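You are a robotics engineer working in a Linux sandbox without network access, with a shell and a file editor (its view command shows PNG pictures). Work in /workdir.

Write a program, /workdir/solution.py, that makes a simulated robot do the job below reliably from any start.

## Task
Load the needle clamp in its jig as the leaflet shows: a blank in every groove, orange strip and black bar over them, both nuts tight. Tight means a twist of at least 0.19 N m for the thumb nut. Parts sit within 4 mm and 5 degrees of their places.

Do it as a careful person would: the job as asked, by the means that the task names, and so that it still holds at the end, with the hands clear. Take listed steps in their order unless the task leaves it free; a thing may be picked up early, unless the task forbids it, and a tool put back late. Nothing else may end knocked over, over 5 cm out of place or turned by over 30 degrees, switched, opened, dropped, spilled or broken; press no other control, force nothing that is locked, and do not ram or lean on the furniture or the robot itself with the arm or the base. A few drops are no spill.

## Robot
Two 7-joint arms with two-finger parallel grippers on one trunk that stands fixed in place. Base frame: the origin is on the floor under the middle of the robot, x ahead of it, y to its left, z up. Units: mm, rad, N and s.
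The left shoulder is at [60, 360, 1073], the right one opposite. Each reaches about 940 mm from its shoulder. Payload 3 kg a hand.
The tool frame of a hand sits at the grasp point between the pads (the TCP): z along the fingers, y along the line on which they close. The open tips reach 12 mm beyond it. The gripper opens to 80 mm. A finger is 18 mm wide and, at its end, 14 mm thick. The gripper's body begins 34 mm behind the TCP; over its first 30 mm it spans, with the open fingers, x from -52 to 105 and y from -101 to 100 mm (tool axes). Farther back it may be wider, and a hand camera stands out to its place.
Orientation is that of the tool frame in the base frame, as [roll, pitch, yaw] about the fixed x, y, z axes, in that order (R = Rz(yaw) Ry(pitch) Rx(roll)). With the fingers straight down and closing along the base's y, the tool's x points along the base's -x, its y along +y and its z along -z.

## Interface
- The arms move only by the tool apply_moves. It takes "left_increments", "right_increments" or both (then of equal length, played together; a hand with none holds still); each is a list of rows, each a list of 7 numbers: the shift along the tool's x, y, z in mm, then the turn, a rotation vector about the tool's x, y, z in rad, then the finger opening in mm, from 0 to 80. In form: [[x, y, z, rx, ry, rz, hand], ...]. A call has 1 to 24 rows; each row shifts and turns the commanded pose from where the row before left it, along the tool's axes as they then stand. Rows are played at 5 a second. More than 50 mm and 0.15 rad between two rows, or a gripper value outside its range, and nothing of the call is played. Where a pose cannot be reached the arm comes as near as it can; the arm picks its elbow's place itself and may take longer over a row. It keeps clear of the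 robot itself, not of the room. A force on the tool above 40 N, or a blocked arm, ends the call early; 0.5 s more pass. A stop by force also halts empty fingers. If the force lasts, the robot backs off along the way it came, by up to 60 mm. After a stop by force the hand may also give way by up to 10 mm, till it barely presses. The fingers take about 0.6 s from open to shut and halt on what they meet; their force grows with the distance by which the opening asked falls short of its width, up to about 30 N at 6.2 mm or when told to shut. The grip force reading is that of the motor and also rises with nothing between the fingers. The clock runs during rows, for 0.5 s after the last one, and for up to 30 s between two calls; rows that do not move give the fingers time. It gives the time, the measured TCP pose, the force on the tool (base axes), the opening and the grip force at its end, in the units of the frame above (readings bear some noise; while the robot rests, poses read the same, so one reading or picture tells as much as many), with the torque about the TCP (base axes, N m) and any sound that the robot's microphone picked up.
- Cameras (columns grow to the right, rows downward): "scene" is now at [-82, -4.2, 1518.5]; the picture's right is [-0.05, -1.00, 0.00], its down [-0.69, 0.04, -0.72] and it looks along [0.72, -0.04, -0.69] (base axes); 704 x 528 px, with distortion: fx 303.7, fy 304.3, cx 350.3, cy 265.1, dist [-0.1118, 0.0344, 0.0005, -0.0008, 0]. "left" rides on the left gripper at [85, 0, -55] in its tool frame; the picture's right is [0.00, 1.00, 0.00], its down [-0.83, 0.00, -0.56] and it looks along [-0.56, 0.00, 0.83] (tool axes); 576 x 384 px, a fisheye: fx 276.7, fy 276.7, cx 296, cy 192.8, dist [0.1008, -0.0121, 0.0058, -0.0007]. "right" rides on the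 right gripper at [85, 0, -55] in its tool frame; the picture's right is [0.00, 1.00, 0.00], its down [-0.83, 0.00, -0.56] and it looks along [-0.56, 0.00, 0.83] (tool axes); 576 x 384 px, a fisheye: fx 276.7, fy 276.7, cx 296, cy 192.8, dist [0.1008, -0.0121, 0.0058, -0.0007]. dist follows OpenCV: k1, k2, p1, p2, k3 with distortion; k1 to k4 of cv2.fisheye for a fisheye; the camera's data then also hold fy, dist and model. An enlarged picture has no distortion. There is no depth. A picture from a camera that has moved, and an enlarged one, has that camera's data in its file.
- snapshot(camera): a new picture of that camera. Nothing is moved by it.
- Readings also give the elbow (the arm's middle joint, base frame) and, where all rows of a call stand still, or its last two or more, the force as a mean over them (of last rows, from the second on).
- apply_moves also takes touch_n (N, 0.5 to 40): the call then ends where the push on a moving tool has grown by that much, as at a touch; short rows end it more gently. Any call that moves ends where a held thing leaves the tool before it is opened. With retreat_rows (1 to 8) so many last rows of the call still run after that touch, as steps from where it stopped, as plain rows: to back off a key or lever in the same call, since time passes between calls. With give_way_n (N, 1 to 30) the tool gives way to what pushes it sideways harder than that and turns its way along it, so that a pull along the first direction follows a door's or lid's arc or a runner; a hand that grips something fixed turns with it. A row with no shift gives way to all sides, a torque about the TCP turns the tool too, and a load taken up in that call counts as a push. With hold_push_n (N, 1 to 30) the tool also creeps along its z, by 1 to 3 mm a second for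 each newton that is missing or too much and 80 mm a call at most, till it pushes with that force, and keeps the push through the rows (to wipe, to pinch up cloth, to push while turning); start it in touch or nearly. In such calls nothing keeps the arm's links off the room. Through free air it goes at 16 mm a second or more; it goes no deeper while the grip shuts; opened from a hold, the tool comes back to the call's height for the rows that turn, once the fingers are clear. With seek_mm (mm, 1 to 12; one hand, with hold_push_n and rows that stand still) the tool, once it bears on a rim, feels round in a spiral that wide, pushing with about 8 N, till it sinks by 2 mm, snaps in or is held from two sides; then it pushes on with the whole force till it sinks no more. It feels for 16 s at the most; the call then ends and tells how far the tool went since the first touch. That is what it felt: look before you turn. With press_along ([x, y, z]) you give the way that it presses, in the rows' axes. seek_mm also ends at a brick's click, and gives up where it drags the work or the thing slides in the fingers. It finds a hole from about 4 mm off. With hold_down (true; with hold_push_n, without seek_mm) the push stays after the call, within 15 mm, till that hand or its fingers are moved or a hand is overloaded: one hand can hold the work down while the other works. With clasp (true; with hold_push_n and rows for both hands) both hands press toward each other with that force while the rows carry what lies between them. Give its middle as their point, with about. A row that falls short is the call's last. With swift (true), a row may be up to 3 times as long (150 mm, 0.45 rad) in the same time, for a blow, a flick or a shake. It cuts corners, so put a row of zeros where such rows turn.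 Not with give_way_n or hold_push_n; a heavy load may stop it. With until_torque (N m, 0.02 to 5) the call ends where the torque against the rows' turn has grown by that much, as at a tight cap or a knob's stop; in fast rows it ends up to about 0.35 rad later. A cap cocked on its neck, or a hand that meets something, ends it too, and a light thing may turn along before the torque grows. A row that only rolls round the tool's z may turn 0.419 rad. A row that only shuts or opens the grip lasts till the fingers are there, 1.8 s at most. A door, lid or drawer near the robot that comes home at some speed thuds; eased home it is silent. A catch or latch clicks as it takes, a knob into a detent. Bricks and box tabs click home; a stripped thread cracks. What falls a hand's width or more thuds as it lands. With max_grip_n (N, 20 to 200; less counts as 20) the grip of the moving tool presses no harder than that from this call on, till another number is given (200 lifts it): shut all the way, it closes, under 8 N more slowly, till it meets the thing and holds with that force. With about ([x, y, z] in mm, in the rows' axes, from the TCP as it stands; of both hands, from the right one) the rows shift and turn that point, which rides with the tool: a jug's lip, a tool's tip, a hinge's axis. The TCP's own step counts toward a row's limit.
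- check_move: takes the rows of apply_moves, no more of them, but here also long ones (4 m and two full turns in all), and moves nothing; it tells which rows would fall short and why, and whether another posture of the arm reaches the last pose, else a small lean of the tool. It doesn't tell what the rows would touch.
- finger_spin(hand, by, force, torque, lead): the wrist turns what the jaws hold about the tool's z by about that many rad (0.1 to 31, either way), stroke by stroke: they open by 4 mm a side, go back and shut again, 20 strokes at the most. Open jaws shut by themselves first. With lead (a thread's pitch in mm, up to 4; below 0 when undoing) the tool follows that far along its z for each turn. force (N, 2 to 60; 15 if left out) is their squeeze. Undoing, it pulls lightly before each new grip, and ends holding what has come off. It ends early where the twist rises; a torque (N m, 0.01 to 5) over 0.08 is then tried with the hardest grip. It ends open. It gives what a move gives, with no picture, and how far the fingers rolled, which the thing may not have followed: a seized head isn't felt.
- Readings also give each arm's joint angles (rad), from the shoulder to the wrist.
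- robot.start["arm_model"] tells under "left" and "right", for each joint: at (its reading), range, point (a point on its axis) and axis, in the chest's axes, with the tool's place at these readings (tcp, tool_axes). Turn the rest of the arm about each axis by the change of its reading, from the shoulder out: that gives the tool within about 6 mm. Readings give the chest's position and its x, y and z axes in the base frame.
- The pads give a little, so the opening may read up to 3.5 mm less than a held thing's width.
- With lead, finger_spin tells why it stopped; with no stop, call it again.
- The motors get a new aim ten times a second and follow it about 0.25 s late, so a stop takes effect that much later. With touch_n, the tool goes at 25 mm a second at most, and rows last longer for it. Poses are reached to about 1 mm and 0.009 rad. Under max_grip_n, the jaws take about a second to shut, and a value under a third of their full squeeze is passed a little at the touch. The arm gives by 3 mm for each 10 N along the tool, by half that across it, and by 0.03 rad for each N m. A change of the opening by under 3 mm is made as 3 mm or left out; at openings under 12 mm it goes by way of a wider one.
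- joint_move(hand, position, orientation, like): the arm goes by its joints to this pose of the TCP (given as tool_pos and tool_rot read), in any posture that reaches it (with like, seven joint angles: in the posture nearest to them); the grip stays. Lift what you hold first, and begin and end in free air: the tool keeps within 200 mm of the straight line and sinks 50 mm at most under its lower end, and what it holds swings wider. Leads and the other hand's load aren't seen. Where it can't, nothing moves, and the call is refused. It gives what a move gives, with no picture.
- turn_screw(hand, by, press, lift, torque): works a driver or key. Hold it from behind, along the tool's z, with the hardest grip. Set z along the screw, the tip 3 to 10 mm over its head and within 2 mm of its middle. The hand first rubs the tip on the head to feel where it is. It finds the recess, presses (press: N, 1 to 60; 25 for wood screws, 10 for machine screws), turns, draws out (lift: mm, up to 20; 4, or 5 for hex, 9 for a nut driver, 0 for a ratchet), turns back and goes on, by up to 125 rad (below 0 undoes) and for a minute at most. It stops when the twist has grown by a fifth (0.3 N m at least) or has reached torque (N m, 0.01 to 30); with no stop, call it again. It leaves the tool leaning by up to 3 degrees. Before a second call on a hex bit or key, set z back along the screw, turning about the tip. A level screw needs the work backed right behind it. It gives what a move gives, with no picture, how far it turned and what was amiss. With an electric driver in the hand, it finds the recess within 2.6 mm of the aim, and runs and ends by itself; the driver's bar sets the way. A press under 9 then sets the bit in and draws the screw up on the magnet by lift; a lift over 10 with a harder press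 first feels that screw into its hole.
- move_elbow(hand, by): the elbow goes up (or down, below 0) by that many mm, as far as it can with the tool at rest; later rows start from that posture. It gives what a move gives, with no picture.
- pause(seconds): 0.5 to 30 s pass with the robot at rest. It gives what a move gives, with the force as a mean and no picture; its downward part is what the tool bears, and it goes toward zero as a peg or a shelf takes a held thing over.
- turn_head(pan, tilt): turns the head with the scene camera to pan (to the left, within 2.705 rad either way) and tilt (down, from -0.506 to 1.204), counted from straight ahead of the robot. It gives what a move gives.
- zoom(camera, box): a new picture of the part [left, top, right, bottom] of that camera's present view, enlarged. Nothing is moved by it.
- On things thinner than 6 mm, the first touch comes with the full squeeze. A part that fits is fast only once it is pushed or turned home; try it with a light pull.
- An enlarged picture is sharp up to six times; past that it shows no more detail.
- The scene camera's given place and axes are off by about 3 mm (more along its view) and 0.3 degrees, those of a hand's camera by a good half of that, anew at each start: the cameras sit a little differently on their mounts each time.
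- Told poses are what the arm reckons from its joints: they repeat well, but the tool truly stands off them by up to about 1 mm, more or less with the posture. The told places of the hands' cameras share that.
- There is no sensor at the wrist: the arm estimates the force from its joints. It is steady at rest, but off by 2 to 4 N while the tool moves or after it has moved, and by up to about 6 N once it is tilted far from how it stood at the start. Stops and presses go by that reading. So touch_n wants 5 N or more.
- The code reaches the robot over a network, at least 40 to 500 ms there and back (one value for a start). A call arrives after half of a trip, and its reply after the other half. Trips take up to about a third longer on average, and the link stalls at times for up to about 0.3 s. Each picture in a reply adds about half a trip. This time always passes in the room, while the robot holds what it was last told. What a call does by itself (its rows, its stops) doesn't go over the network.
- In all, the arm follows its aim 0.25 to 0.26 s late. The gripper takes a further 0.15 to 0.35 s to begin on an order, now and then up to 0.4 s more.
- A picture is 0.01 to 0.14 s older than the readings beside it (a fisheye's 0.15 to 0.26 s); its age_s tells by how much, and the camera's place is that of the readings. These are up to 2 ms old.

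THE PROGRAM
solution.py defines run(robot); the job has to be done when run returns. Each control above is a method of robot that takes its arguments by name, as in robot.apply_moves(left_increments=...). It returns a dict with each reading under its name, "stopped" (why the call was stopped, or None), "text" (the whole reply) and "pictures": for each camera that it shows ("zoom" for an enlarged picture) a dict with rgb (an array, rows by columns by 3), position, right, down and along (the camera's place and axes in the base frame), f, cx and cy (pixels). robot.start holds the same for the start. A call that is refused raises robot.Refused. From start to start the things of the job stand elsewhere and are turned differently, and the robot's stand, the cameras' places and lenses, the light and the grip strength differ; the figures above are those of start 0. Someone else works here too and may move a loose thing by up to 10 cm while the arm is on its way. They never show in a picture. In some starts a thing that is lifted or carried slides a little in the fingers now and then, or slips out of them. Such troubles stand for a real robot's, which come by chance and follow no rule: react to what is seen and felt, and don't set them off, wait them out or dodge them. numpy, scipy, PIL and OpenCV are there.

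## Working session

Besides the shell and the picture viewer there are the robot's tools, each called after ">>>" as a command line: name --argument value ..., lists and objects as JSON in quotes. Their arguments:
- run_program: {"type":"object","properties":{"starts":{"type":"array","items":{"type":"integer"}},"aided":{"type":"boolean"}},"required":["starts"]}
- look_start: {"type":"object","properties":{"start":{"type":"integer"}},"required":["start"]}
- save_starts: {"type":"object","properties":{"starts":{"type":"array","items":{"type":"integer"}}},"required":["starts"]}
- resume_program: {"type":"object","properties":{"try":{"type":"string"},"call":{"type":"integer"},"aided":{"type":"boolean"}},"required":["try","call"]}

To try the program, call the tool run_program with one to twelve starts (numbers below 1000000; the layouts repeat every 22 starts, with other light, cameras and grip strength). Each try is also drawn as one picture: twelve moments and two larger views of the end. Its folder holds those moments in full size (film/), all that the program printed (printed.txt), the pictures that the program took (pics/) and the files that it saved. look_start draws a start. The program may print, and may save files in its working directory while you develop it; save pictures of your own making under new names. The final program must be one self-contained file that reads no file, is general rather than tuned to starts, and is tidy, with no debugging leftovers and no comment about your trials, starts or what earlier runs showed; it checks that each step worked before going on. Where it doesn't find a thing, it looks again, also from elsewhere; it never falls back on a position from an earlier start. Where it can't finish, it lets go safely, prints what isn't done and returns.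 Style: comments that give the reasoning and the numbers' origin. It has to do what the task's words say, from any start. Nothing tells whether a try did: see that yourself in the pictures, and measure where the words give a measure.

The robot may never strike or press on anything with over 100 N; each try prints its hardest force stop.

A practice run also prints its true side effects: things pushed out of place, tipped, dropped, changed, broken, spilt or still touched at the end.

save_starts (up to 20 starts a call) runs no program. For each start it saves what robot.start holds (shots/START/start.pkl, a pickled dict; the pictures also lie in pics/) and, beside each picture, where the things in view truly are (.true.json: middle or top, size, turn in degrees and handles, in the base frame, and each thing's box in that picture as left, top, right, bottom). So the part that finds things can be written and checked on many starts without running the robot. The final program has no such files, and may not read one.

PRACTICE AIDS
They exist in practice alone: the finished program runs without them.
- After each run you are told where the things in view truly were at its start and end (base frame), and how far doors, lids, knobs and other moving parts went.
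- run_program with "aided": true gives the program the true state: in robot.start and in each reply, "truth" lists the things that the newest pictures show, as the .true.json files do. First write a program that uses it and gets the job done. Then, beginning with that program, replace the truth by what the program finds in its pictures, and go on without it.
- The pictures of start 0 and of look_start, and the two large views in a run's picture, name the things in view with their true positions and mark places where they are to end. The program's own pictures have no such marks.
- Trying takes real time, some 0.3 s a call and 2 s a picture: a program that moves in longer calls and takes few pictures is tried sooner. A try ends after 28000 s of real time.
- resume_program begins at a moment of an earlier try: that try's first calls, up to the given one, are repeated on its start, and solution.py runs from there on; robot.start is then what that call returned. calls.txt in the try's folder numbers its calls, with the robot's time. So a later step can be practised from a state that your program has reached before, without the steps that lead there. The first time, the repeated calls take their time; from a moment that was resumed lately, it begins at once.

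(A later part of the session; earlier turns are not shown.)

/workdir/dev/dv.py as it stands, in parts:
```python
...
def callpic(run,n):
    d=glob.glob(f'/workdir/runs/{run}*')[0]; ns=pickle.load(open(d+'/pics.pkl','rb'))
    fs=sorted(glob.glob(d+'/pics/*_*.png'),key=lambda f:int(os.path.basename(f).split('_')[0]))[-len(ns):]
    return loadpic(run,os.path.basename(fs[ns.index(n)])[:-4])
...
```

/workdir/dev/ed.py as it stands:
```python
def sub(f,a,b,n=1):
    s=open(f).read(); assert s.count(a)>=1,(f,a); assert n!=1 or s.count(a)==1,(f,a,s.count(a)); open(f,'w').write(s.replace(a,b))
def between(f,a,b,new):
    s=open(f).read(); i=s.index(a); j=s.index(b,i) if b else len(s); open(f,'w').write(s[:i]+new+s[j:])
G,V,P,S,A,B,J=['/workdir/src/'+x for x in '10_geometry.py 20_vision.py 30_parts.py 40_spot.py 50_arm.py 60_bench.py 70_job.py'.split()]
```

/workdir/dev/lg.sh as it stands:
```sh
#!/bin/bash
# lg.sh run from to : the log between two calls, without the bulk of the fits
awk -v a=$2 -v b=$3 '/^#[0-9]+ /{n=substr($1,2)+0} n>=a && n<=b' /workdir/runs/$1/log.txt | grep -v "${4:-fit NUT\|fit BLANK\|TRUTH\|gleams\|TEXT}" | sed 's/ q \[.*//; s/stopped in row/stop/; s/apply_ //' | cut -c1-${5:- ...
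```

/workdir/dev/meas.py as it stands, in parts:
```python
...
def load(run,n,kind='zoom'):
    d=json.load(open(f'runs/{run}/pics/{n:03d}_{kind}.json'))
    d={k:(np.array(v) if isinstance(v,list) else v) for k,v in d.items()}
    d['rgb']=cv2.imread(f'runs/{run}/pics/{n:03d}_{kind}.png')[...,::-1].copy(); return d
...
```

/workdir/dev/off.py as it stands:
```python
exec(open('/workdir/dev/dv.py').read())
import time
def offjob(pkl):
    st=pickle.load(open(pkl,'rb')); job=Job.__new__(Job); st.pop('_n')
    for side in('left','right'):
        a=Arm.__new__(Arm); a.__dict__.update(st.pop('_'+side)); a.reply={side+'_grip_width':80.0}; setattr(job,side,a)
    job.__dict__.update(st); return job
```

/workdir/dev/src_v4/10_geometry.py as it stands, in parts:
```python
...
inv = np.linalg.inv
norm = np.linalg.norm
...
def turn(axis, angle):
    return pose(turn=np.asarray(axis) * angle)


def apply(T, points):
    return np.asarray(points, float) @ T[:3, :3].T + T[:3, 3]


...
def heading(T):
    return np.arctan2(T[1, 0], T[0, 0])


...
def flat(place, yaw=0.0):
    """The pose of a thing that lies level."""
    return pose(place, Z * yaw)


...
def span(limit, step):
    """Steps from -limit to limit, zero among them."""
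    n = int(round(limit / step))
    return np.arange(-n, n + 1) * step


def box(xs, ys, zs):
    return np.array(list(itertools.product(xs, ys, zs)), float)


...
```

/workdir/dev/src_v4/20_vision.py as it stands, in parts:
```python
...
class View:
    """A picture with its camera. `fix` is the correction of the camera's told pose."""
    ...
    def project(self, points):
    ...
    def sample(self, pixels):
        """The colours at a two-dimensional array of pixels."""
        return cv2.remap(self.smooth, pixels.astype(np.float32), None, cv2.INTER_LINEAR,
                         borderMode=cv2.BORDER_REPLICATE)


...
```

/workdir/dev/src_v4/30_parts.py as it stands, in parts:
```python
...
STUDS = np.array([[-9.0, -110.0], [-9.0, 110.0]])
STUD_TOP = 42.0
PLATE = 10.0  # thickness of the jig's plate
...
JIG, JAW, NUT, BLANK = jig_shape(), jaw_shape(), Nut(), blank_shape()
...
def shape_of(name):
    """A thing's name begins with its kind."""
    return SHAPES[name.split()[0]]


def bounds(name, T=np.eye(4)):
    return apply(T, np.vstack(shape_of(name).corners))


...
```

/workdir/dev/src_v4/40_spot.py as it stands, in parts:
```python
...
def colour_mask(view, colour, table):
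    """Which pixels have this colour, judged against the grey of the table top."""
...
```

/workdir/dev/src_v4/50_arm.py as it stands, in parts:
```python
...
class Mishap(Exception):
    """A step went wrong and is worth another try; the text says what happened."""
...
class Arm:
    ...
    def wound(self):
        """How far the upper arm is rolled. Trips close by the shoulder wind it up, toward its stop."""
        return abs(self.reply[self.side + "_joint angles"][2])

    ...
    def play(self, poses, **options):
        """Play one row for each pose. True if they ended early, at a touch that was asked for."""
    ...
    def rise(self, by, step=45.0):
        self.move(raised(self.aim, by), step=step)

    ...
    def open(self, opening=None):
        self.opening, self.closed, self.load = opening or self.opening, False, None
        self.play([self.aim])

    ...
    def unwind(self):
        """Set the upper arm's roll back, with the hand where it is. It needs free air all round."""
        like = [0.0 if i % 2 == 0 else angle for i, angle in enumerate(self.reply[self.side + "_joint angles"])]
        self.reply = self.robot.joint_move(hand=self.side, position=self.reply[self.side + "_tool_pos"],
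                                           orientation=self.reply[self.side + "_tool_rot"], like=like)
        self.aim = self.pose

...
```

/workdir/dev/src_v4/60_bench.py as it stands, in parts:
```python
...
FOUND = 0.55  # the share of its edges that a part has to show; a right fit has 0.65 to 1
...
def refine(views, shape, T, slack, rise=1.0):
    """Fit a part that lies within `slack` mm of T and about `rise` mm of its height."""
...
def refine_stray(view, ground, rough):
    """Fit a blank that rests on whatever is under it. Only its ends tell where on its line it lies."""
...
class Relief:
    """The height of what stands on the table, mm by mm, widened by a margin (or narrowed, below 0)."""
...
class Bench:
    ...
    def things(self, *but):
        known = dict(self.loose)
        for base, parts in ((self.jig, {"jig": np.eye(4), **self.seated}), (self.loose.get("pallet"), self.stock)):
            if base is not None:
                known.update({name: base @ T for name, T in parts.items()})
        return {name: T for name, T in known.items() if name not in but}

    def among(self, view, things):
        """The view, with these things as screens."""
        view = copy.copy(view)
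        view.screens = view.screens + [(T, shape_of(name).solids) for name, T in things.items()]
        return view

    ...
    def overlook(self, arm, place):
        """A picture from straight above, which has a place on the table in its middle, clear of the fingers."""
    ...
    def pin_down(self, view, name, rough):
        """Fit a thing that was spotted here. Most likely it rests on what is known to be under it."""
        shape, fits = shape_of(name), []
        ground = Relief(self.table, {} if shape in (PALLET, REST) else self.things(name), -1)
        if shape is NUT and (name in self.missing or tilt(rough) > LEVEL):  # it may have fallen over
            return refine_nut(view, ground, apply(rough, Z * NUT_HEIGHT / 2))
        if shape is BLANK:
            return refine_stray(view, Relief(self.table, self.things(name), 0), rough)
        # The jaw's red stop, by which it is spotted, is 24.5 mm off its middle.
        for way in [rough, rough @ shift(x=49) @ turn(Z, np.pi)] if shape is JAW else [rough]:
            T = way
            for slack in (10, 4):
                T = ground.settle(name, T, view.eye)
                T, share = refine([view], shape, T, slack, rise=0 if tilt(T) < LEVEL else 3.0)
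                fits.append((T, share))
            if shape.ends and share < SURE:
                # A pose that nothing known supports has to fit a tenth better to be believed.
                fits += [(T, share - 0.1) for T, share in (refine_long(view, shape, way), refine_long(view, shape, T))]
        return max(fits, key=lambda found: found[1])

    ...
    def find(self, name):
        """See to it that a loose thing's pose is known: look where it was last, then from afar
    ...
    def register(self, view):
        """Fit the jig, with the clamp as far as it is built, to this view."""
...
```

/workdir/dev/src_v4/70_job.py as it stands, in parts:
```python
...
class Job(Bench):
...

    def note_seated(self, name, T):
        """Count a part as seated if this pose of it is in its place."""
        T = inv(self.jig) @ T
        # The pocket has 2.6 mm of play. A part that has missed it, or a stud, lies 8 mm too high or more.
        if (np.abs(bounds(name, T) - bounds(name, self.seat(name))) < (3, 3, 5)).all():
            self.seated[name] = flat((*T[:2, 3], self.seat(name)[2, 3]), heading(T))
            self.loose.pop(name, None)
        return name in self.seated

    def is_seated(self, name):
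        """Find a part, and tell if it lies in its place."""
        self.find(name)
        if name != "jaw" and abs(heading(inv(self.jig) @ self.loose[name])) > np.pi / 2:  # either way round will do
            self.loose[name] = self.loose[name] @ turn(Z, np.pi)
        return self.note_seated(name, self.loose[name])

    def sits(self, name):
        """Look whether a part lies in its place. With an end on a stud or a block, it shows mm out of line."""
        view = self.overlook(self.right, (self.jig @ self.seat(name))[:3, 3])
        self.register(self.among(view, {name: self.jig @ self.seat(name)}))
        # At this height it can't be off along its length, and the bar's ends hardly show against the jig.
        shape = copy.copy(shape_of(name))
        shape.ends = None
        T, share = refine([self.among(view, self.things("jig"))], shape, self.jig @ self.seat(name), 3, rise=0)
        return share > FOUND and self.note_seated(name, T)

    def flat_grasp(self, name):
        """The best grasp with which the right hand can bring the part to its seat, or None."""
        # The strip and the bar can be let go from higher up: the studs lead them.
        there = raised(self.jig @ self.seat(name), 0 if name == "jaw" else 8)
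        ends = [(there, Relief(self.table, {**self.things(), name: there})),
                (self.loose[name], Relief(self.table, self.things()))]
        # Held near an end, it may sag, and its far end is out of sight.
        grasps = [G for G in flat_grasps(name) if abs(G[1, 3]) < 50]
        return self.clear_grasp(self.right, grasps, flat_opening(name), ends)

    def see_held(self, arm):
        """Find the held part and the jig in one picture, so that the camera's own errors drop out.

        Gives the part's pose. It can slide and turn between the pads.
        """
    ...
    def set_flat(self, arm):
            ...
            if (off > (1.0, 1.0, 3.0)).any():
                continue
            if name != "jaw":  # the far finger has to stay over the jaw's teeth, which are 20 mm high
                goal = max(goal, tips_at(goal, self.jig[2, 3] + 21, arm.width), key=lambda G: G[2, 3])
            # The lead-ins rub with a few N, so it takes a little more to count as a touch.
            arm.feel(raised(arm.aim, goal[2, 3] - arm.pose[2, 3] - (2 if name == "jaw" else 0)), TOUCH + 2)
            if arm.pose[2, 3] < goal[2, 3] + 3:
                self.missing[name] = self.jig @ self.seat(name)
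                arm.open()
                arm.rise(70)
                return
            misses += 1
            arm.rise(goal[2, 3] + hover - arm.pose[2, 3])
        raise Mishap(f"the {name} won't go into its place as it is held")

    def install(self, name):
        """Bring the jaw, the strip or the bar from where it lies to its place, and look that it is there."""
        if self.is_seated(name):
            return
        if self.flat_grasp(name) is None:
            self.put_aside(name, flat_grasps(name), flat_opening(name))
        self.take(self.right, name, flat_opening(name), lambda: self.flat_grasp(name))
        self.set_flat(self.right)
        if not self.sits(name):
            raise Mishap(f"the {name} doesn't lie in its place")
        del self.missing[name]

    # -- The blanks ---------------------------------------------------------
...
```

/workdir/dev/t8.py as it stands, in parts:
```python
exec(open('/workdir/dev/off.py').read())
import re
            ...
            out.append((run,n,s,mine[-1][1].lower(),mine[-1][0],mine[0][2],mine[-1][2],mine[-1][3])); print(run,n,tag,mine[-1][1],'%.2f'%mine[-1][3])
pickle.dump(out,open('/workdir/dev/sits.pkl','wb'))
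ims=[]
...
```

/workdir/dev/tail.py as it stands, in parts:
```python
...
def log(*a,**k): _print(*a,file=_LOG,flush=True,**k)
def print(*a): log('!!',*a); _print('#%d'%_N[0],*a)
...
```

View /workdir/pics/m.png

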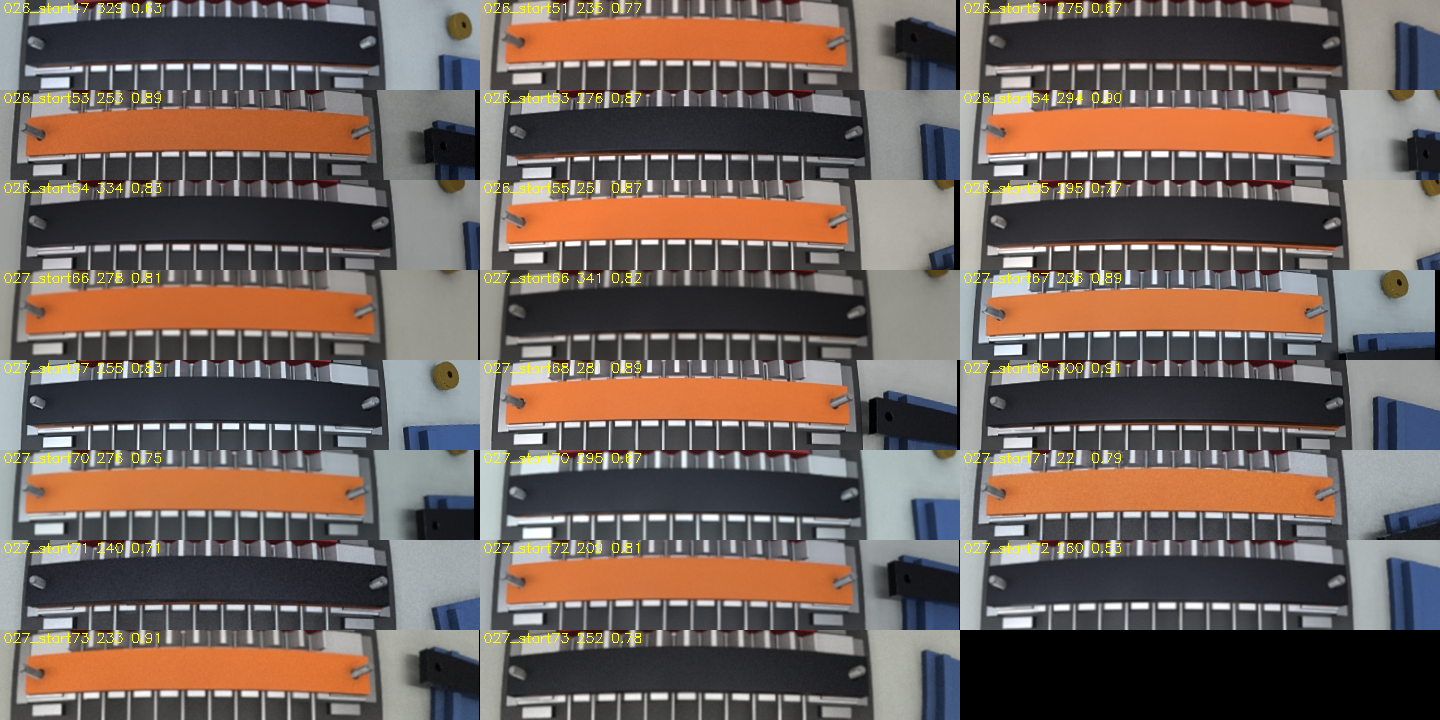

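```bash
cd /workdir && cat > dev/t9.py <<'EOF'
exec(open('/workdir/dev/off.py').read())
for run,n,s,name,fix,jig,T,q in pickle.load(open('/workdir/dev/sits.pkl','rb')):
    v=View(callpic(run,n),fix); job=offjob(s); job.jig=jig
    seat=jig@job.seat(name); top=shape_of(name).thick
    res=[]
    for col in('orange','dark'):
        mask=colour_mask(v,col,job.table)
        def has(P): return cv2.remap(mask,v.project(P)[None].astype('f4'),None,cv2.INTER_LINEAR).mean()
        res.append(has(apply(seat,box([-8,0,8],span(100,4),[top]))))
    own=np.median(v.sample(v.project(apply(seat,box([0],span(100,4),[top])))[None])[0],axis=0)
    jaw=jig@job.seated['jaw']; r=[]
    for dy in (0,-14):
      for x,y in STUDS:
        P=apply(jaw,box(x+span(1,1),[y+dy*np.sign(y)],STUD_TOP-np.arange(0,8,1.)))
        c=v.sample(v.project(P)[None])[0]
        r.append(np.median(norm(c-own,axis=1))/norm(own))
    print(run,name,'%.2f'%q,np.array(res),own,np.array(r))
EOF
python dev/t9.py
```

```text
026_start47 bar 0.63 [0. 1.] [41.37 44.16 53.42] [1.82 1.49 0.29 0.13]
026_start51 strip 0.77 [1. 0.] [217.65 110.38  54.76] [0.44 0.46 0.11 0.06]
026_start51 bar 0.67 [0. 1.] [41.99 40.16 43.7 ] [1.37 1.41 0.34 0.12]
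026_start53 strip 0.89 [1. 0.] [185.53  97.17  49.08] [0.48 0.5  0.16 0.06]
026_start53 bar 0.87 [0. 1.] [39.61 40.39 45.96] [1.46 1.47 0.38 0.14]
026_start54 strip 0.90 [1. 0.] [235.5  124.61  65.26] [0.45 0.47 0.11 0.09]
026_start54 bar 0.83 [0. 1.] [35.69 36.24 41.63] [1.75 1.61 0.32 0.16]
026_start55 strip 0.87 [1. 0.] [230.01 118.51  59.29] [0.46 0.47 0.14 0.06]
026_start55 bar 0.77 [0. 1.] [47.39 46.95 50.91] [1.53 1.59 0.33 0.1 ]
027_start66 strip 0.81 [1. 0.] [199.62 102.85  49.59] [0.47 0.47 0.12 0.09]
027_start66 bar 0.82 [0. 1.] [35.54 35.38 38.04] [1.68 1.54 0.32 0.13]
027_start67 strip 0.89 [1. 0.] [214.41 123.42  68.28] [0.45 0.46 0.12 0.1 ]
027_start67 bar 0.83 [0. 1.] [44.49 48.68 58.03] [1.7  1.34 0.32 0.15]
027_start68 strip 0.89 [1. 0.] [226.73 124.05  65.33] [0.44 0.47 0.14 0.07]
027_start68 bar 0.91 [0. 1.] [42.67 43.44 50.04] [1.5  1.44 0.34 0.14]
027_start70 strip 0.75 [1. 0.] [206.01 118.61  63.75] [0.45 0.47 0.12 0.07]
027_start70 bar 0.67 [0. 1.] [49.37 53.63 62.28] [1.27 1.26 0.34 0.12]
027_start71 strip 0.79 [1. 0.] [214.7  124.84  67.56] [0.43 0.45 0.11 0.08]
027_start71 bar 0.71 [0. 1.] [42.65 44.84 52.51] [1.62 1.33 0.33 0.14]
027_start72 strip 0.81 [1. 0.] [208.43 115.39  62.11] [0.44 0.46 0.12 0.09]
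027_start72 bar 0.53 [0. 1.] [46.56 49.   57.21] [1.49 1.43 0.33 0.14]
027_start73 strip 0.91 [1. 0.] [221.99 118.85  58.44] [0.44 0.48 0.1  0.1 ]
027_start73 bar 0.78 [0. 1.] [42.31 43.17 46.3 ] [1.86 1.32 0.3  0.13]
```

```bash
cd /workdir && grep -n "Mishap\|Stopped" runs/027_start67/log.txt | head -20; awk '/^#[0-9]+ /{n=substr($1,2)+0} n>=275' runs/027_start67/log.txt | grep -v "fit \|TRUTH\|gleams" | sed 's/apply_ //' | cut -c1-260 | head -60
```

```text
278:!! Mishap: the blank slipped out of the left hand.
690:!! Mishap: the nut 1 slipped out of the left hand.
1418:!! Mishap: the right hand didn't get where it was sent (it fell short).
1424:!! Mishap: the right hand didn't get where it was sent (it fell short).
1430:!! Mishap: the right hand didn't get where it was sent (it fell short).
1436:!! Mishap: the right hand didn't get where it was sent (it fell short).
1442:!! Mishap: the right hand didn't get where it was sent (it fell short).
1443:!! Stopped: the right hand didn't get where it was sent (it fell short).
1447:!! Mishap: the right hand didn't get where it was sent (it fell short).
1451:!! Mishap: the right hand didn't get where it was sent (it fell short).
1455:!! Mishap: the right hand didn't get where it was sent (it fell short).
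1459:!! Mishap: the right hand didn't get where it was sent (it fell short).
1463:!! Mishap: the right hand didn't get where it was sent (it fell short).
1467:!! Mishap: the right hand didn't get where it was sent (it fell short).
1468:!! Stopped: the right hand didn't get where it was sent (it fell short).
#275 t612 r rows1  -> [ 634.9 -114.1  755.4] w37.6 g0 F[0.1 0.  1. ]  q [ 0.5  0.7 -0.2  1.9 -1.6  0.1 -1.2]
#276 t613 r rows3  -> [ 635.2 -114.3  799.4] w37.6 g0 F[-0.1 -0.2 -1.2]  q [ 0.5  0.6 -0.1  2.  -1.4  0.1 -1.4]
== checkpoint run_down_nut0 call 277 real 807 s
== checkpoint fetch_nut_nut0 call 277 real 807 s
#278 t619 r rows24  -> [636.5 -60.9 824.1] w37.6 g0 F[-0.5  0.6  1. ]  q [ 0.5  0.6  0.   1.9 -0.1  0.6 -0. ]
#279 t622 r rows8  -> [637.5 -49.2 800. ] w37.6 g0 F[-1.1 -0.1  0.9]  q [ 0.5  0.7 -0.   1.8  0.   0.7  0.5]
#281 t624 r rows2  -> [638.5 -49.  778.8] w37.6 g0 F[-0.3 -0.6 -0.1]  q [ 0.5  0.8 -0.   1.8  0.   0.6  0.5]
#282 t628 r rows18 {'touch_n': 7.0} -> [638.4 -49.2 754.8] w37.6 g0 F[0.1 0.5 0.6]  q [ 0.5  0.8 -0.   1.7  0.   0.6  0.5]
#283 t629 r rows1  -> [638.3 -49.2 754.7] w24.9 g31 F[0.1 0.5 0.6]  q [ 0.5  0.8 -0.   1.7  0.   0.6  0.5]
#284 t631 r rows5  -> [637.9 -49.5 766.4] w24.9 g32 F[-0.5 -0.4 -0.4]  q [ 0.5  0.8 -0.   1.8  0.   0.6  0.5]
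#285 t634 r rows9  -> [ 807.8 -159.1  822.9] w24.5 g31 F[ 0.4  1.2 -0.7]  q [ 0.3  1.  -0.   1.1  0.   1.   0.2]
   see_nut [ 0.09  0.34 27.77]
#287 t636 r rows2  -> [ 807.8 -159.2  822.9] w24.5 g31 F[ 0.4  1.3 -0.7]  q [ 0.3  1.  -0.   1.1  0.   1.   0.2]
#288 t640 r rows19 {'touch_n': 7.0} -> [ 808.1 -159.4  804.6] w24.5 g31 F[ 0.1  1.4 -0.3] stopped in row 17 (right hand): the force on the tool changed by as much as was asked; the commanded pose now lies on the row's line, as far along as the tool got q [ 0.3
#289 t641 r rows2  -> [ 807.8 -159.3  823.9] w24.5 g31 F[ 0.9  0.4 -0.4]  q [ 0.3  1.  -0.   1.1  0.   1.   0.2]
   see_nut [ 0.3   0.15 28.1 ]
#291 t644 r rows2  -> [ 807.7 -159.3  823.5] w24.5 g31 F[ 0.8  0.5 -0.7]  q [ 0.3  1.  -0.   1.1  0.   1.   0.2]
#292 t648 r rows19 {'touch_n': 7.0} -> [ 807.8 -159.5  801.7] w24.5 g31 F[0.4 0.2 0.6] stopped in row 18 (right hand): the force on the tool changed by as much as was asked; the commanded pose now lies on the row's line, as far along as the tool got q [ 0.3  1
#293 t699 finger r rows0 {'by': 12.566370614359172, 'lead': 1.0, 'torque': 0.3} -> [ 806.6 -159.8  800.3] w38.8 g0 F[0.1 1.4 0.5]  q [0.3 1.1 0.  1.1 0.  1.  0.3]
    TEXT fingers rolled: 12.566 | strokes: 6 torque [-0.22, 0.24, 0.03]
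#294 t700 r rows4  -> [ 808.  -159.2  820.6] w38.8 g0 F[0.  0.9 0. ]  q [ 0.3  1.1 -0.   1.1  0.   1.   0.3]
   see_nut [-0.78 -0.37  4.59]
#296 t705 r rows15 {'touch_n': 7.0} -> [ 808.1 -159.2  799.5] w38.8 g0 F[-0.2 -0.1 -1.2]  q [ 0.3  1.1 -0.   1.   0.   1.   0.3]
#297 t769 finger r rows0 {'by': 15.707963267948966, 'lead': 1.0, 'torque': 0.3} -> [ 807.1 -159.8  796.9] w38.8 g0 F[0.5 1.4 0.5]  q [ 0.2  1.1  0.   1.  -0.   1.   0.3]
    TEXT fingers rolled: 15.708 | strokes: 7 torque [-0.24, 0.12, 0.07]
#298 t770 r rows4  -> [ 806.8 -159.8  820.9] w38.8 g0 F[-0.6  0.4 -0.1]  q [ 0.3  1.   0.   1.1 -0.   1.   0.3]
   see_nut [-0.67 -0.46  2.12]
#300 t776 r rows17 {'touch_n': 7.0} -> [ 807.4 -159.5  797.9] w38.8 g0 F[ 0.5 -0.1  0.4]  q [ 0.3  1.1  0.   1.  -0.   1.   0.3]
#301 t840 finger r rows0 {'by': 15.707963267948966, 'lead': 1.0, 'torque': 0.3} -> [ 805.8 -160.   796.6] w38.6 g0 F[-0.4  0.  -0.4]  q [ 0.3  1.1 -0.1  1.1  0.1  1.   1. ]
    TEXT fingers rolled: 13.387 | strokes: 7 torque [0.03, -0.02, -0.03]
#302 t844 r rows17  -> [ 808.6 -159.   819.8] w38.6 g0 F[ 0.6 -0.5  0.5]  q [ 0.2  1.1  0.   1.1 -0.   1.   0.3]
   see_nut [-0.76 -0.52  0.85]
== checkpoint run_down_nut1 call 303 real 1293 s
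== checkpoint fetch_nut_nut1 call 303 real 1293 s
#304 t848 r rows11  -> [ 499.5 -328.5 1038.7] w38.6 g0 F[0.1 0.1 0.5]  q [ 0.1 -0.4 -0.1  2.7 -0.1  0.6  0.1]
#305 t852 l rows15  -> [ 638.3 -114.2  801.5] w38.2 g0 F[ 0.4  2.  -0.1]  q [ 0.4  1.   0.4  1.3 -0.4  0.9  0.9]
#307 t854 l rows2  -> [ 638.1 -113.7  779.9] w38.2 g0 F[ 0.   0.6 -1.3]  q [ 0.4  1.1  0.4  1.2 -0.4  0.9  0.9]
#308 t858 l rows17 {'touch_n': 7.0} -> [ 638.1 -114.4  756. ] w38.2 g0 F[-0.5  1.7  0.2]  q [ 0.4  1.1  0.4  1.2 -0.4  0.9  0.9]
#309 t859 l rows1  -> [ 638.2 -114.3  755.9] w24.5 g31 F[-0.6  1.9  0.4]  q [ 0.4  1.1  0.4  1.2 -0.4  0.9  0.9]
#310 t861 l rows5  -> [ 638.2 -113.9  768.2] w24.5 g31 F[-0.7  1.3 -0.5]  q [ 0.4  1.1  0.4  1.2 -0.4  0.9  0.9]
#311 t864 l rows9  -> [809.9  60.4 825.3] w34.6 g0 F[-0.2  1.   0.3]  q [ 0.2  1.3  0.4  0.7 -0.4  1.2  0.5]
!! dropped nut 1 near [752.   1. 823.]
#312 t865 l rows1  -> [809.9  60.5 825.4] w0.0 g24 F[ 0.5  0.4 -1.3]  q [ 0.2  1.3  0.3  0.7 -0.4  1.2  0.5]
!! Mishap: the nut 1 slipped out of the left hand.
#313 t866 l rows2  -> [810.3  60.3 865.6] w0.0 g24 F[0.4 0.  0.5]  q [ 0.2  1.2  0.4  0.8 -0.4  1.2  0.5]
== checkpoint run_down_nut1 call 313 real 1311 s
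== checkpoint fetch_nut_nut1 call 313 real 1311 s
#314 t872 l rows24  -> [700.3  60.2 860.6] w80.0 g0 F[-0.2  1.7  0.4]  q [-0.   0.7  0.5  1.8 -1.2  0.5 -1.1]
#315 t875 l rows10  -> [721.1  60.4 855.3] w80.0 g0 F[-0.3  1.4 -1.9]  q [-0.   0.8  0.5  1.7 -1.4  0.5 -1.6]
   find_in ('nut 1', 316, False, '')
#318 t885 l rows24  -> [500.7 196.5 947.9] w80.0 g0 F[ 1.2  1.8 -2.1]  q [-0.1 -0.1  0.4  2.7 -0.4  0.2 -0.4]
#319 t889 l rows15  -> [ 500.2  332.3 1040.5] w80.0 g0 F[-0.1  1.9  0.4]  q [-0.2 -0.4  0.3  2.7  0.2  0.6 -0.1]
   find_in ('nut 1', 320, False, '')
#322 t896 r rows6  -> [ 500.3 -128.1 1038.8] w38.6 g0 F[-0.6 -0.5 -0.5]  q [ 0.2 -0.2  0.3  2.5 -0.1  0.7  0.6]
   find_in ('nut 1', 323, False, '')
   find_in ('nut 1', 325, False, '')
#330 t922 l rows6  -> [ 499.5  130.9 1040.3] w80.0 g0 F[-0.2  2.  -0.3]  q [-0.1 -0.3  0.6  2.5  0.1  0.6  0.5]
#331 t924 joint_ l rows0 {'position': [499.5, 130.9, 1040.3], 'orientation': [-3.138, 0.269, 3.142], 'like': [0.0, -0.269, 0.0, 2.475, 0.0, 0.649, 0.0]} -> [ 499.5  130.9 1040.3] w80.0 g0 F[0.7 2.  0.5]  q [-0.  -0.3  0.5  2.5  0.   0.6  0.5]
    TEXT  torque [-0.12, 0.01, 0.01]
   find_in ('nut 1', 332, False, '')
```

```bash
cd /workdir && grep -B3 -A2 "fell short" runs/027_start69/log.txt | grep -v "fit \|TRUTH\|gleams" | cut -c1-220 | head -30; grep -l "fell short" runs/02[3-7]*/log.txt
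```

```text
#160 t342 apply_ l rows2  -> [781.5 -21.4 789.3] w1.6 g40 F[-0.5  0.6  0. ]  q [ 0.7  1.2 -0.3  1.1  0.4  0.7  0.3]
#161 t344 apply_ l rows10 {'touch_n': 7.0} -> [781.8 -22.2 781.6] w1.6 g40 F[0.  1.1 5.6]  q [ 0.7  1.2 -0.3  1.   0.4  0.7  0.4]
#162 t346 apply_ l rows1  -> [781.8 -22.3 783.2] w7.1 g0 F[-0.2  1.2  1.3]  q [ 0.7  1.2 -0.3  1.   0.4  0.7  0.4]
!! Mishap: the left hand didn't get where it was sent (it fell short).
== checkpoint load_blank call 162 real 505 s
#163 t352 apply_ l rows24  -> [691.9   9.4 829.7] w80.0 g0 F[-0.2  1.1 -0.9]  q [ 0.7  0.7 -0.2  1.8 -0.4  0.2 -1.1]
!! Mishap: the left hand didn't get where it was sent (it fell short).
== checkpoint load_blank call 163 real 509 s
#164 t355 apply_ l rows12  -> [691.9  39.6 854.1] w80.0 g0 F[-0.1  1.  -0.6]  q [ 0.7  0.7 -0.2  1.9 -0.9  0.2 -1.8]
runs/026_start51/log.txt
runs/027_start67/log.txt
runs/027_start69/log.txt
```

```bash
cd /workdir && awk '/^#[0-9]+ /{n=substr($1,2)+0} n>=333' runs/027_start67/log.txt | grep -v "fit \|TRUTH\|gleams\|checkpoint" | sed 's/apply_ //' | cut -c1-330 | head -32; grep -B3 -A2 "fell short" runs/026_start51/log.txt | grep -v "fit \|TRUTH\|gleams" | cut -c1-220 | head -12; dev/lg.sh 027_start69 152 162
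```

```text
#337 t960 l rows6  -> [ 499.6  332.1 1041.2] w80.0 g0 F[-0.2  1.4 -0.2]  q [-0.1 -0.4  0.2  2.7  0.1  0.6  0. ]
#338 t966 r rows24  -> [ 537.2 -340.5  861.9] w80.0 g0 F[-0.4  0.4  0.3]  q [-0.2  0.2  0.2  2.3 -2.7  0.  -0.4]
#339 t967 r rows2  -> [ 538.4 -349.2  853.5] w80.0 g0 F[-0.5 -0.1 -0.1]  q [-0.4  0.3  0.3  2.3 -2.8  0.1 -0.5]
   find_in ('nut 1', 340, False, '')
#342 t972 r rows6  -> [ 748.2 -350.   853.6] w80.0 g0 F[-0.3  1.  -0.6]  q [ 0.3  0.8 -0.5  1.5 -2.2 -0.4 -0.8]
   find_in ('nut 1', 343, False, '')
#345 t977 r rows11  -> [540.   1. 854.] w80.0 g0 F[ 0.4  0.7 -0.8]  q [ 1.6  1.  -1.2  1.8 -2.1 -0.5  0. ]
   find_in ('nut 1', 346, False, '')
#348 t984 r rows24  -> [ 512.4 -224.   978.6] w80.0 g0 F[-0.1 -0.1  0. ]  q [ 1.4  0.3 -1.2  2.1 -2.7 -0.6  2.1]
    TEXT right hand out of reach, approached as far as the arm can: row 18 (row 18: joint 6, 7 at its end (1 is at the shoulder); short by 16.0 mm and 0.122 rad) | right joints allow a turn about the tool's z of: [0.0, -5.76] torque [-0.08, 0.22, 0.04]
!! reach
!! Mishap: the right hand didn't get where it was sent (it fell short).
#349 t985 r rows9  -> [ 510.4 -231.5  980.2] w80.0 g0 F[0.8 0.6 0. ]  q [ 1.4  0.3 -1.3  2.1 -2.7 -0.6  2.1]
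    TEXT right hand out of reach, approached as far as the arm can: row 1 (row 1: joint 6, 7 at its end (1 is at the shoulder); short by 8.0 mm and 0.07 rad) | right joints allow a turn about the tool's z of: [0.0, -5.76] torque [-0.03, 0.35, -0.14]
!! reach
!! Mishap: the right hand didn't get where it was sent (it fell short).
#350 t986 r rows9  -> [ 509.8 -237.9  981.7] w80.0 g0 F[-0.1  0.6 -0.6]  q [ 1.5  0.3 -1.3  2.1 -2.7 -0.6  2.1]
    TEXT right hand out of reach, approached as far as the arm can: row 1 (row 1: joint 6, 7 at its end (1 is at the shoulder); short by 8.0 mm and 0.07 rad) | right joints allow a turn about the tool's z of: [0.0, -5.934] torque [-0.05, 0.14, -0.22]
!! reach
!! Mishap: the right hand didn't get where it was sent (it fell short).
#351 t987 r rows9  -> [ 508.6 -244.8  983.5] w80.0 g0 F[ 1.2  0.  -0.4]  q [ 1.5  0.3 -1.4  2.2 -2.6 -0.6  2.1]
    TEXT right hand out of reach, approached as far as the arm can: row 1 (row 1: joint 6, 7 at its end (1 is at the shoulder); short by 7.0 mm and 0.052 rad) | right joints allow a turn about the tool's z of: [0.0, -5.934] torque [0.02, 0.11, 0.01]
!! reach
!! Mishap: the right hand didn't get where it was sent (it fell short).
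#352 t988 r rows8  -> [ 507.5 -248.2  983.9] w80.0 g0 F[0.3 0.3 0.4]  q [ 1.5  0.3 -1.4  2.2 -2.6 -0.6  2.1]
    TEXT right hand out of reach, approached as far as the arm can: row 1 (row 1: joint 6, 7 at its end (1 is at the shoulder); short by 11.0 mm and 0.087 rad) | right joints allow a turn about the tool's z of: [0.0, -5.934] torque [-0.06, 0.25, -0.11]
!! reach
!! Mishap: the right hand didn't get where it was sent (it fell short).
!! Stopped: the right hand didn't get where it was sent (it fell short).
#353 t989 r rows8  -> [ 506.9 -251.8  984.3] w80.0 g0 F[-0.4 -0.1  1.1]  q [ 1.5  0.3 -1.4  2.2 -2.6 -0.6  2.1]
    TEXT right hand out of reach, approached as far as the arm can: row 1 (row 1: joint 6, 7 at its end (1 is at the shoulder); short by 11.0 mm and 0.087 rad) | right joints allow a turn about the tool's z of: [0.0, -5.934] torque [-0.15, 0.23, 0.01]
!! reach
#42 t98 apply_ r rows16  -> [815.7 -48.4 780.6] w60.8 g0 F[-0.4 -0.4 -0.4]  q [0.3 1.3 0.  0.8 0.5 1.  1.6]
!! dropped jaw near [816. -49. 782.]
#43 t100 apply_ r rows1  -> [825.9 -49.3 791.8] w16.9 g26 F[25.6  5.6  7.7]  q [0.3 1.3 0.  0.8 0.5 1.  1.6]
!! Mishap: the right hand didn't get where it was sent (it fell short).
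#44 t101 apply_ r rows2  -> [817.  -47.9 810.6] w0.0 g20 F[-1.1  0.6  0.1] stopped in row 2 (right hand): the held thing left the tool; the commanded pose is now the measured one q [0.3 1.2 0.  0.8 0.5 1.  1.6]
!! right stopped in row 2 (right hand): the held thing left the tool; the commanded pose is now the measured one
#152 t329 l rows11  -> [694.8 195.3 803. ] w10.3 g0 F[-0.4  0.3 -0.4] 
   fit PALLET [153] [674.28 230.69 740.66] [-0.42  0.15 32.09] q0.70 moved [-0.7   0.14  0.11] 383:0.70
#154 t330 l rows3  -> [702.4 199.4 794.2] w10.3 g0 F[-1.1  1.4 -0.4] 
#155 t334 l rows17 {'touch_n': 7.0} -> [702.5 199.2 770.9] w10.3 g0 F[-2.3  1.   0.5] 
#156 t335 l rows1  -> [702.5 199.3 770.9] w1.6 g40 F[-2.3  1.5  0.6] 
#157 t337 l rows5  -> [701.9 199.5 782.1] w1.6 g40 F[-0.6  0.9 -1. ] 
#158 t340 l rows12  -> [781.3 -22.2 803.8] w1.6 g40 F[-1.   0.2 -0.7] 
   fit shape [159] [816.05 -49.97 748.78] [-0.12  0.28  0.02] q0.84 moved [-0.19 -0.19 -0.38] 100:0.91 1986:0.85 152:0.76
#160 t342 l rows2  -> [781.5 -21.4 789.3] w1.6 g40 F[-0.5  0.6  0. ] 
#161 t344 l rows10 {'touch_n': 7.0} -> [781.8 -22.2 781.6] w1.6 g40 F[0.  1.1 5.6] 
#162 t346 l rows1  -> [781.8 -22.3 783.2] w7.1 g0 F[-0.2  1.2  1.3] 
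!! Mishap: the left hand didn't get where it was sent (it fell short).
== checkpoint load_blank call 162 real 505 s
```

```bash
cd /workdir && grep -n "^ *16[0-4][ .:]" runs/027_start69/calls.txt | cut -c1-600; grep "^#1[0-9][0-9] .*touch_n" runs/027_start69/log.txt | cut -c1-130;  grep -A1 "^#1[0-9][0-9] .*touch_n" runs/027_start69/log.txt | grep "w[67]\." | cut -c1-130; ls runs/027_start69/pics | sed -n 1,5p; head -c 600 runs/027_start69/calls.txt
```

```text
160:160 341.9 s apply_moves
161:161 344.5 s apply_moves
162:162 346.5 s apply_moves
163:163 351.9 s apply_moves
164:164 354.9 s apply_moves
#103 t246 apply_ l rows18 {'touch_n': 7.0} -> [656.8 255.5 770.6] w9.4 g0 F[-0.9  0.5 -0.9]  q [-0.4  0.8  0.7  2.1  0.9 -0.3 -0.3
#109 t257 apply_ l rows9 {'touch_n': 7.0} -> [772.1 -91.4 772.7] w1.8 g40 F[-0.4  0.9 -0.1]  q [ 0.6  1.3 -0.1  1.   0.4  0.6  0.3
#116 t269 apply_ l rows17 {'touch_n': 7.0} -> [667.1 241.5 770. ] w9.2 g0 F[-0.8  0.7 -0.1]  q [-0.3  0.8  0.6  2.1  0.9 -0.2 -0.2
#122 t279 apply_ l rows10 {'touch_n': 7.0} -> [773.6 -73.9 773. ] w1.6 g39 F[-0.3  1.2  0.3]  q [0.5 1.2 0.  1.1 0.5 0.5 0.2]
#129 t291 apply_ l rows17 {'touch_n': 7.0} -> [677.9 227.6 769.8] w10.3 g0 F[-0.7  0.5 -0.2]  q [-0.2  0.8  0.5  2.   0.9 -0.2 -0.
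#135 t301 apply_ l rows9 {'touch_n': 7.0} -> [775.2 -55.1 771.9] w1.6 g40 F[-2.   0.3  0.5]  q [0.5 1.2 0.1 1.1 0.5 0.4 0.1]
#142 t313 apply_ l rows17 {'touch_n': 7.0} -> [691.6 214.  769.3] w10.3 g0 F[-0.6  1.5 -0.4]  q [-0.1  0.8  0.4  2.   0.9 -0.2 -0.
#148 t323 apply_ l rows9 {'touch_n': 7.0} -> [780.5 -39.9 777.2] w1.6 g40 F[-0.5  0.5  0.4]  q [ 0.7  1.2 -0.3  1.   0.3  0.7  0.4
#155 t334 apply_ l rows17 {'touch_n': 7.0} -> [702.5 199.2 770.9] w10.3 g0 F[-2.3  1.   0.5]  q [ 0.1  0.8  0.3  1.9  1.1 -0.1 -0.
#161 t344 apply_ l rows10 {'touch_n': 7.0} -> [781.8 -22.2 781.6] w1.6 g40 F[0.  1.1 5.6]  q [ 0.7  1.2 -0.3  1.   0.4  0.7  0.4]
#187 t428 apply_ l rows18 {'touch_n': 7.0} -> [714.5 185.9 769.8] w9.9 g0 F[-0.9  1.2 -0.2]  q [ 0.1  0.8  0.3  1.9  0.6 -0.1  0.2
#193 t438 apply_ l rows10 {'touch_n': 7.0} -> [782.   -4.1 781.4] w1.6 g40 F[-0.2  0.3  0.8] stopped in row 9 (left hand): the for
#196 t448 apply_ l rows24 {'touch_n': 7.0} -> [716.  187.6 770.4] w1.6 g40 F[-1.5  0.8  3.1]  q [ 0.1  0.8  0.3  1.9  0.6 -0.1  0.
#197 t448 apply_ l rows2 {'touch_n': 7.0} -> [716.  187.6 770.1] w1.6 g40 F[0.2 1.6 5.6]  q [ 0.1  0.8  0.3  1.9  0.6 -0.1  0.2]
#110 t258 apply_ l rows1  -> [772.3 -90.8 773.2] w7.6 g0 F[-1.1  0.8 -0.8]  q [ 0.6  1.3 -0.1  0.9  0.4  0.6  0.3]
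#123 t280 apply_ l rows1  -> [773.7 -73.9 773.1] w7.4 g0 F[-0.3  1.2  0.4]  q [0.5 1.2 0.  1.1 0.5 0.5 0.2]
#136 t302 apply_ l rows1  -> [775.3 -55.2 770.7] w7.4 g0 F[-2.   0.5 -1. ]  q [0.5 1.2 0.1 1.1 0.5 0.4 0.1]
#149 t324 apply_ l rows1  -> [780.5 -39.9 777.3] w7.4 g0 F[-0.5  0.5  0.4]  q [ 0.7  1.2 -0.3  1.   0.3  0.7  0.4]
#162 t346 apply_ l rows1  -> [781.8 -22.3 783.2] w7.1 g0 F[-0.2  1.2  1.3]  q [ 0.7  1.2 -0.3  1.   0.4  0.7  0.4]
000_left.json
000_left.png
000_right.json
000_right.png
000_scene.json
1 1.6 s apply_moves
2 2.7 s apply_moves
3 2.8 s snapshot
4 2.9 s snapshot
5 10.6 s zoom
6 10.7 s zoom
7 13.4 s apply_moves
8 18.8 s apply_moves
9 19.8 s apply_moves
10 19.8 s snapshot
11 25.6 s apply_moves
12 26.6 s apply_moves
13 26.6 s snapshot
14 28.1 s zoom
15 28.9 s snapshot
16 32.4 s zoom
17 38.0 s zoom
18 41.1 s zoom
19 44.4 s zoom
20 47.6 s zoom
21 49.9 s zoom
22 50.6 s zoom
23 51.0 s zoom
24 52.8 s zoom
25 54.9 s zoom
26 59.9 s apply_moves
27 60.0 s snapshot
28 61.8 s apply_moves
29 65.8 s apply_moves
30 67.5 s apply_moves
31 69.1 s apply_moves
32 72.8 s apply_moves
33 72.9 s snapshot
```

```bash
cd /workdir && python - <<'EOF'
import re,glob,numpy as np
for f in sorted(glob.glob('runs/02[3-7]*/log.txt')):
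    rows=[]
    for l in open(f):
        m=re.match(r'#(\d+) t\d+ (\S+) (\w) .* q \[(.*)\]',l)
        if m:
            q=np.array(m[4].split(),float)
            if abs(q[4])>1.9 or abs(q[2])>1: rows.append((m[1]+m[3],q[2],q[4],q[5]))
    print(f[5:16],len(rows),' '.join('%s(%.1f %.1f %.1f)'%r for r in rows[:6]))
import pickle
st=pickle.load(open(glob.glob('shots/*/start.pkl')[0],'rb')); print(np.round(st['arm_model']['right']['range'],2))
EOF
```

```text
023_start0/ 0 
024_start25 0 
024_start26 0 
024_start3/ 0 
024_start8/ 0 
024_start9/ 0 
025_start44 0 
025_start45 5 338r(0.3 -2.6 0.0) 339r(0.4 -2.7 0.1) 345r(-0.6 -2.0 -0.4) 366l(0.4 -2.6 0.1) 369l(-0.6 -2.0 -0.5)
025_start46 6 332r(0.2 -2.7 0.0) 333r(0.2 -2.8 0.1) 339r(-0.5 -2.2 -0.4) 365l(0.3 -2.6 0.0) 366l(0.4 -2.7 0.1) 369l(-0.6 -2.1 -0.4)
025_start48 0 
025_start49 0 
025_start50 2 203r(-2.1 0.3 0.2) 204r(-2.3 0.6 0.7)
025_start54 0 
025_start55 0 
026_start47 0 
026_start48 3 260l(1.5 -2.4 0.4) 271l(2.2 -0.8 0.8) 272l(2.2 -0.8 0.8)
026_start49 3 271l(-0.2 -2.2 0.3) 296l(-0.1 -2.4 0.2) 323l(-0.6 -2.4 0.2)
026_start51 3 293r(-0.3 -2.0 0.0) 294r(-0.3 -2.0 0.1) 295r(-0.3 -2.0 0.1)
026_start52 6 210l(-0.2 -2.9 0.2) 246l(-0.4 -2.8 0.2) 281l(-0.7 -2.9 0.2) 315l(1.5 -2.4 0.4) 326l(2.2 -0.8 0.8) 327l(2.2 -0.8 0.8)
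026_start53 4 294r(-0.1 -2.2 0.2) 295r(-0.1 -2.2 0.2) 296r(-0.1 -2.2 0.2) 297r(-0.1 -2.1 0.2)
026_start54 0 
026_start55 0 
027_start66 0 
027_start67 15 338r(0.2 -2.7 0.0) 339r(0.3 -2.8 0.1) 342r(-0.5 -2.2 -0.4) 345r(-1.2 -2.1 -0.5) 348r(-1.2 -2.7 -0.6) 349r(-1.3 -2.7 -0.6)
027_start68 0 
027_start69 0 
027_start70 0 
027_start71 0 
027_start72 0 
027_start73 0 
[[-2.86  2.86]
 [-1.73  1.73]
 [-2.86  2.86]
 [ 0.1   3.04]
 [-2.86  2.86]
 [-0.58  3.12]
 [-3.65  2.08]]
```

```bash
cd /workdir && python - <<'EOF'
exec(open('dev/ed.py').read())
# --- sits
between(J,'    def note_seated(self','    def flat_grasp(self','''    def note_seated(self, name, T):
        """Count a part as seated if this pose of it is in its place."""
        T = inv(self.jig) @ T
        # The pocket has 2.6 mm of play. A part that has missed it, or a stud, lies 8 mm too high or more.
        if (np.abs(bounds(name, T) - bounds(name, self.seat(name))) < (3, 3, 5)).all():
            self.seated[name] = flat((*T[:2, 3], self.seat(name)[2, 3]), heading(T))
            self.loose.pop(name, None)
            self.missing.pop(name, None)
        return name in self.seated

    def is_seated(self, name):
        """Find a part, and tell if it lies in its place."""
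        if name in self.missing and self.sits(name):
            return True
        self.find(name)
        if name != "jaw" and abs(heading(inv(self.jig) @ self.loose[name])) > np.pi / 2:  # either way round will do
            self.loose[name] = self.loose[name] @ turn(Z, np.pi)
        return self.note_seated(name, self.loose[name])

    def threaded(self, view, name):
        """Whether the strip's or the bar's colour runs from stud to stud, and both studs stand out of it."""
        seat = self.jig @ self.seat(name)
        face = view.project(apply(seat, box(span(8, 8), span(100, 4), [shape_of(name).thick])))[None]
        mask = colour_mask(view, "orange" if name == "strip" else "dark", self.table)
        tips = [apply(self.jig @ self.seated["jaw"], box(x + span(1, 1), [y], STUD_TOP - np.arange(8))) for x, y in STUDS]
        # Steel has about twice the blue of the orange or the black.
        blue = np.median(view.sample(view.project(np.array(tips)))[..., 2], axis=1) / np.median(view.sample(face)[..., 2])
        return cv2.remap(mask, face.astype(np.float32), None, cv2.INTER_LINEAR).mean() > 0.9 and blue.min() > 1.5

    def sits(self, name):
        """Look whether a part lies in its place. With an end on a stud or a block, it shows mm out of line."""
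        seat = self.jig @ self.seat(name)
        view = self.overlook(self.right, seat[:3, 3])
        self.register(self.among(view, {name: seat}))
        # At this height it can't be off along its length, and the bar's ends hardly show against the jig.
        shape = copy.copy(shape_of(name))
        shape.ends = None
        T, share = refine([self.among(view, self.things("jig"))], shape, self.jig @ self.seat(name), 3, rise=0)
        return (share > FOUND if name == "jaw" else self.threaded(view, name)) and self.note_seated(name, T)

''')
sub(J,'''            raise Mishap(f"the {name} doesn't lie in its place")
        del self.missing[name]
''','''            raise Mishap(f"the {name} doesn't lie in its place")
''')
# --- wound
sub(A,'''        """How far the upper arm is rolled. Trips close by the shoulder wind it up, toward its stop."""
        return abs(self.reply[self.side + "_joint angles"][2])''','''        """How far the upper arm is rolled, or the forearm beyond the 1 rad that work takes.

        Trips close by the shoulder, or through a straight wrist, wind them up toward their stops.
        """
        angles = np.abs(self.reply[self.side + "_joint angles"])
        return max(angles[2], angles[4] - 1)''')
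sub(A,'''Set the upper arm's roll back, with''','''Set the arm's rolls back, with''')
sub(B,'''                arm.open()

    def persist''','''                arm.open()
            if arm.wound > 1.0:  # a joint move may sink by 50 mm, and swing the camera 110 mm under the TCP
                arm.rise(max(0, self.table + PLATE + STUD_TOP + 160 - arm.aim[2, 3]))
                arm.unwind()

    def persist''')
sub(B,'''            return refine_stray(view, Relief(self.table, self.things(name), 0), rough)
''','''            T, share = refine_stray(view, Relief(self.table, self.things(name), 0), rough)
            known = [inv(K) @ T for other, K in self.things(name).items() if shape_of(other) is BLANK]
            return T, 0 if any((np.abs(bounds(name, K)[:, :2]) < (120, 6)).all() for K in known) else share
''')
EOF
cat > dev/t9.py <<'EOF'
exec(open('/workdir/dev/off.py').read())
L=pickle.load(open('/workdir/dev/sits.pkl','rb'))
for run,n,s,name,fix,jig,T,q in L:
    v=View(callpic(run,n),fix); job=offjob(s); job.jig=jig
    seat=jig@job.seat(name)
    face = v.project(apply(seat, box(span(8, 8), span(100, 4), [shape_of(name).thick])))[None]
    r=[]
    for dy in(0,14):
        tips = [apply(jig @ job.seated["jaw"], box(x + span(1, 1), [y-dy*np.sign(y)], STUD_TOP - np.arange(8))) for x, y in STUDS]
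        r.append(np.median(v.sample(v.project(np.array(tips)))[..., 2], axis=1) / np.median(v.sample(face)[..., 2]))
    print(run,name,job.threaded(v,'strip'),job.threaded(v,'bar'),*r)
EOF
python dev/t9.py; ls runs/027_start73/state_[23]* runs/027_start70/state_[23]*; grep "find_in ('nut" runs/027_start73/log.txt | tail -5;  grep "find_in ('nut" runs/027_start70/log.txt | tail -3
```

```text
026_start47 bar False True [2.63 2.3 ] [0.72 0.88]
026_start51 strip True False [1.77 1.68] [0.77 0.9 ]
026_start51 bar False True [2.22 2.3 ] [0.68 0.89]
026_start53 strip True False [1.86 1.72] [0.71 0.93]
026_start53 bar False True [2.31 2.34] [0.64 0.89]
026_start54 strip True False [2.14 1.71] [0.8  0.91]
026_start54 bar False True [2.56 2.45] [0.69 0.86]
026_start55 strip True False [1.93 1.91] [0.78 0.91]
026_start55 bar False True [2.42 2.44] [0.69 0.92]
027_start66 strip True False [1.93 1.89] [0.78 0.91]
027_start66 bar False True [2.51 2.36] [0.69 0.88]
027_start67 strip True False [1.94 1.83] [0.81 0.9 ]
027_start67 bar False True [2.55 2.19] [0.69 0.86]
027_start68 strip True False [1.92 1.75] [0.77 0.92]
027_start68 bar False True [2.35 2.3 ] [0.67 0.88]
027_start70 strip True False [1.85 1.78] [0.8  0.91]
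027_start70 bar False True [2.15 2.15] [0.69 0.9 ]
027_start71 strip True False [1.91 1.73] [0.8  0.89]
027_start71 bar False True [2.45 2.18] [0.68 0.87]
027_start72 strip True False [1.92 1.88] [0.79 0.92]
027_start72 bar False True [2.34 2.28] [0.68 0.88]
027_start73 strip True False [2.06 1.63] [0.82 0.89]
027_start73 bar False True [2.69 2.17] [0.72 0.88]
runs/027_start70/state_211_load_blank.pkl
runs/027_start70/state_229_install_strip.pkl
runs/027_start70/state_240_cover_blanks.pkl
runs/027_start70/state_256_install_strip.pkl
runs/027_start70/state_276_install_bar.pkl
runs/027_start70/state_295_fetch_nut_nut0.pkl
runs/027_start70/state_304_fetch_nut_nut0.pkl
runs/027_start70/state_321_fetch_nut_nut0.pkl
runs/027_start70/state_329_fetch_nut_nut0.pkl
runs/027_start70/state_333_fetch_nut_nut0.pkl
runs/027_start70/state_337_fetch_nut_nut0.pkl
runs/027_start73/state_214_install_strip.pkl
runs/027_start73/state_233_install_bar.pkl
runs/027_start73/state_252_fetch_nut_nut0.pkl
runs/027_start73/state_261_fetch_nut_nut0.pkl
runs/027_start73/state_275_fetch_nut_nut0.pkl
runs/027_start73/state_280_fetch_nut_nut0.pkl
runs/027_start73/state_283_fetch_nut_nut0.pkl
runs/027_start73/state_286_fetch_nut_nut0.pkl
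   find_in ('nut 0', 273, True, '[ 819.21 -158.67  773.72] [ 1.34 55.01 -2.58]')
   find_in ('nut 0', 278, True, '[ 831.84 -159.35  764.52] [ 0.15 17.58 -0.96]')
   find_in ('nut 0', 282, True, '[ 831.63 -159.34  764.54] [ 0.15 17.73 -0.98]')
   find_in ('nut 0', 285, True, '[ 831.69 -159.13  764.56] [ 0.2  17.83 -1.31]')
   find_in ('nut 0', 288, True, '[ 831.71 -159.11  764.55] [ 0.16 17.8  -1.05]')
   find_in ('nut 1', 335, True, '[ 879.54 -311.04  739.88] [0. 0. 0.]')
   find_in ('nut 0', 339, True, '[ 932.9  -318.64  752.48] [178.21  25.29  -0.  ]')
   find_in ('nut 1', 339, True, '[ 879.44 -311.34  739.88] [0. 0. 0.]')
```

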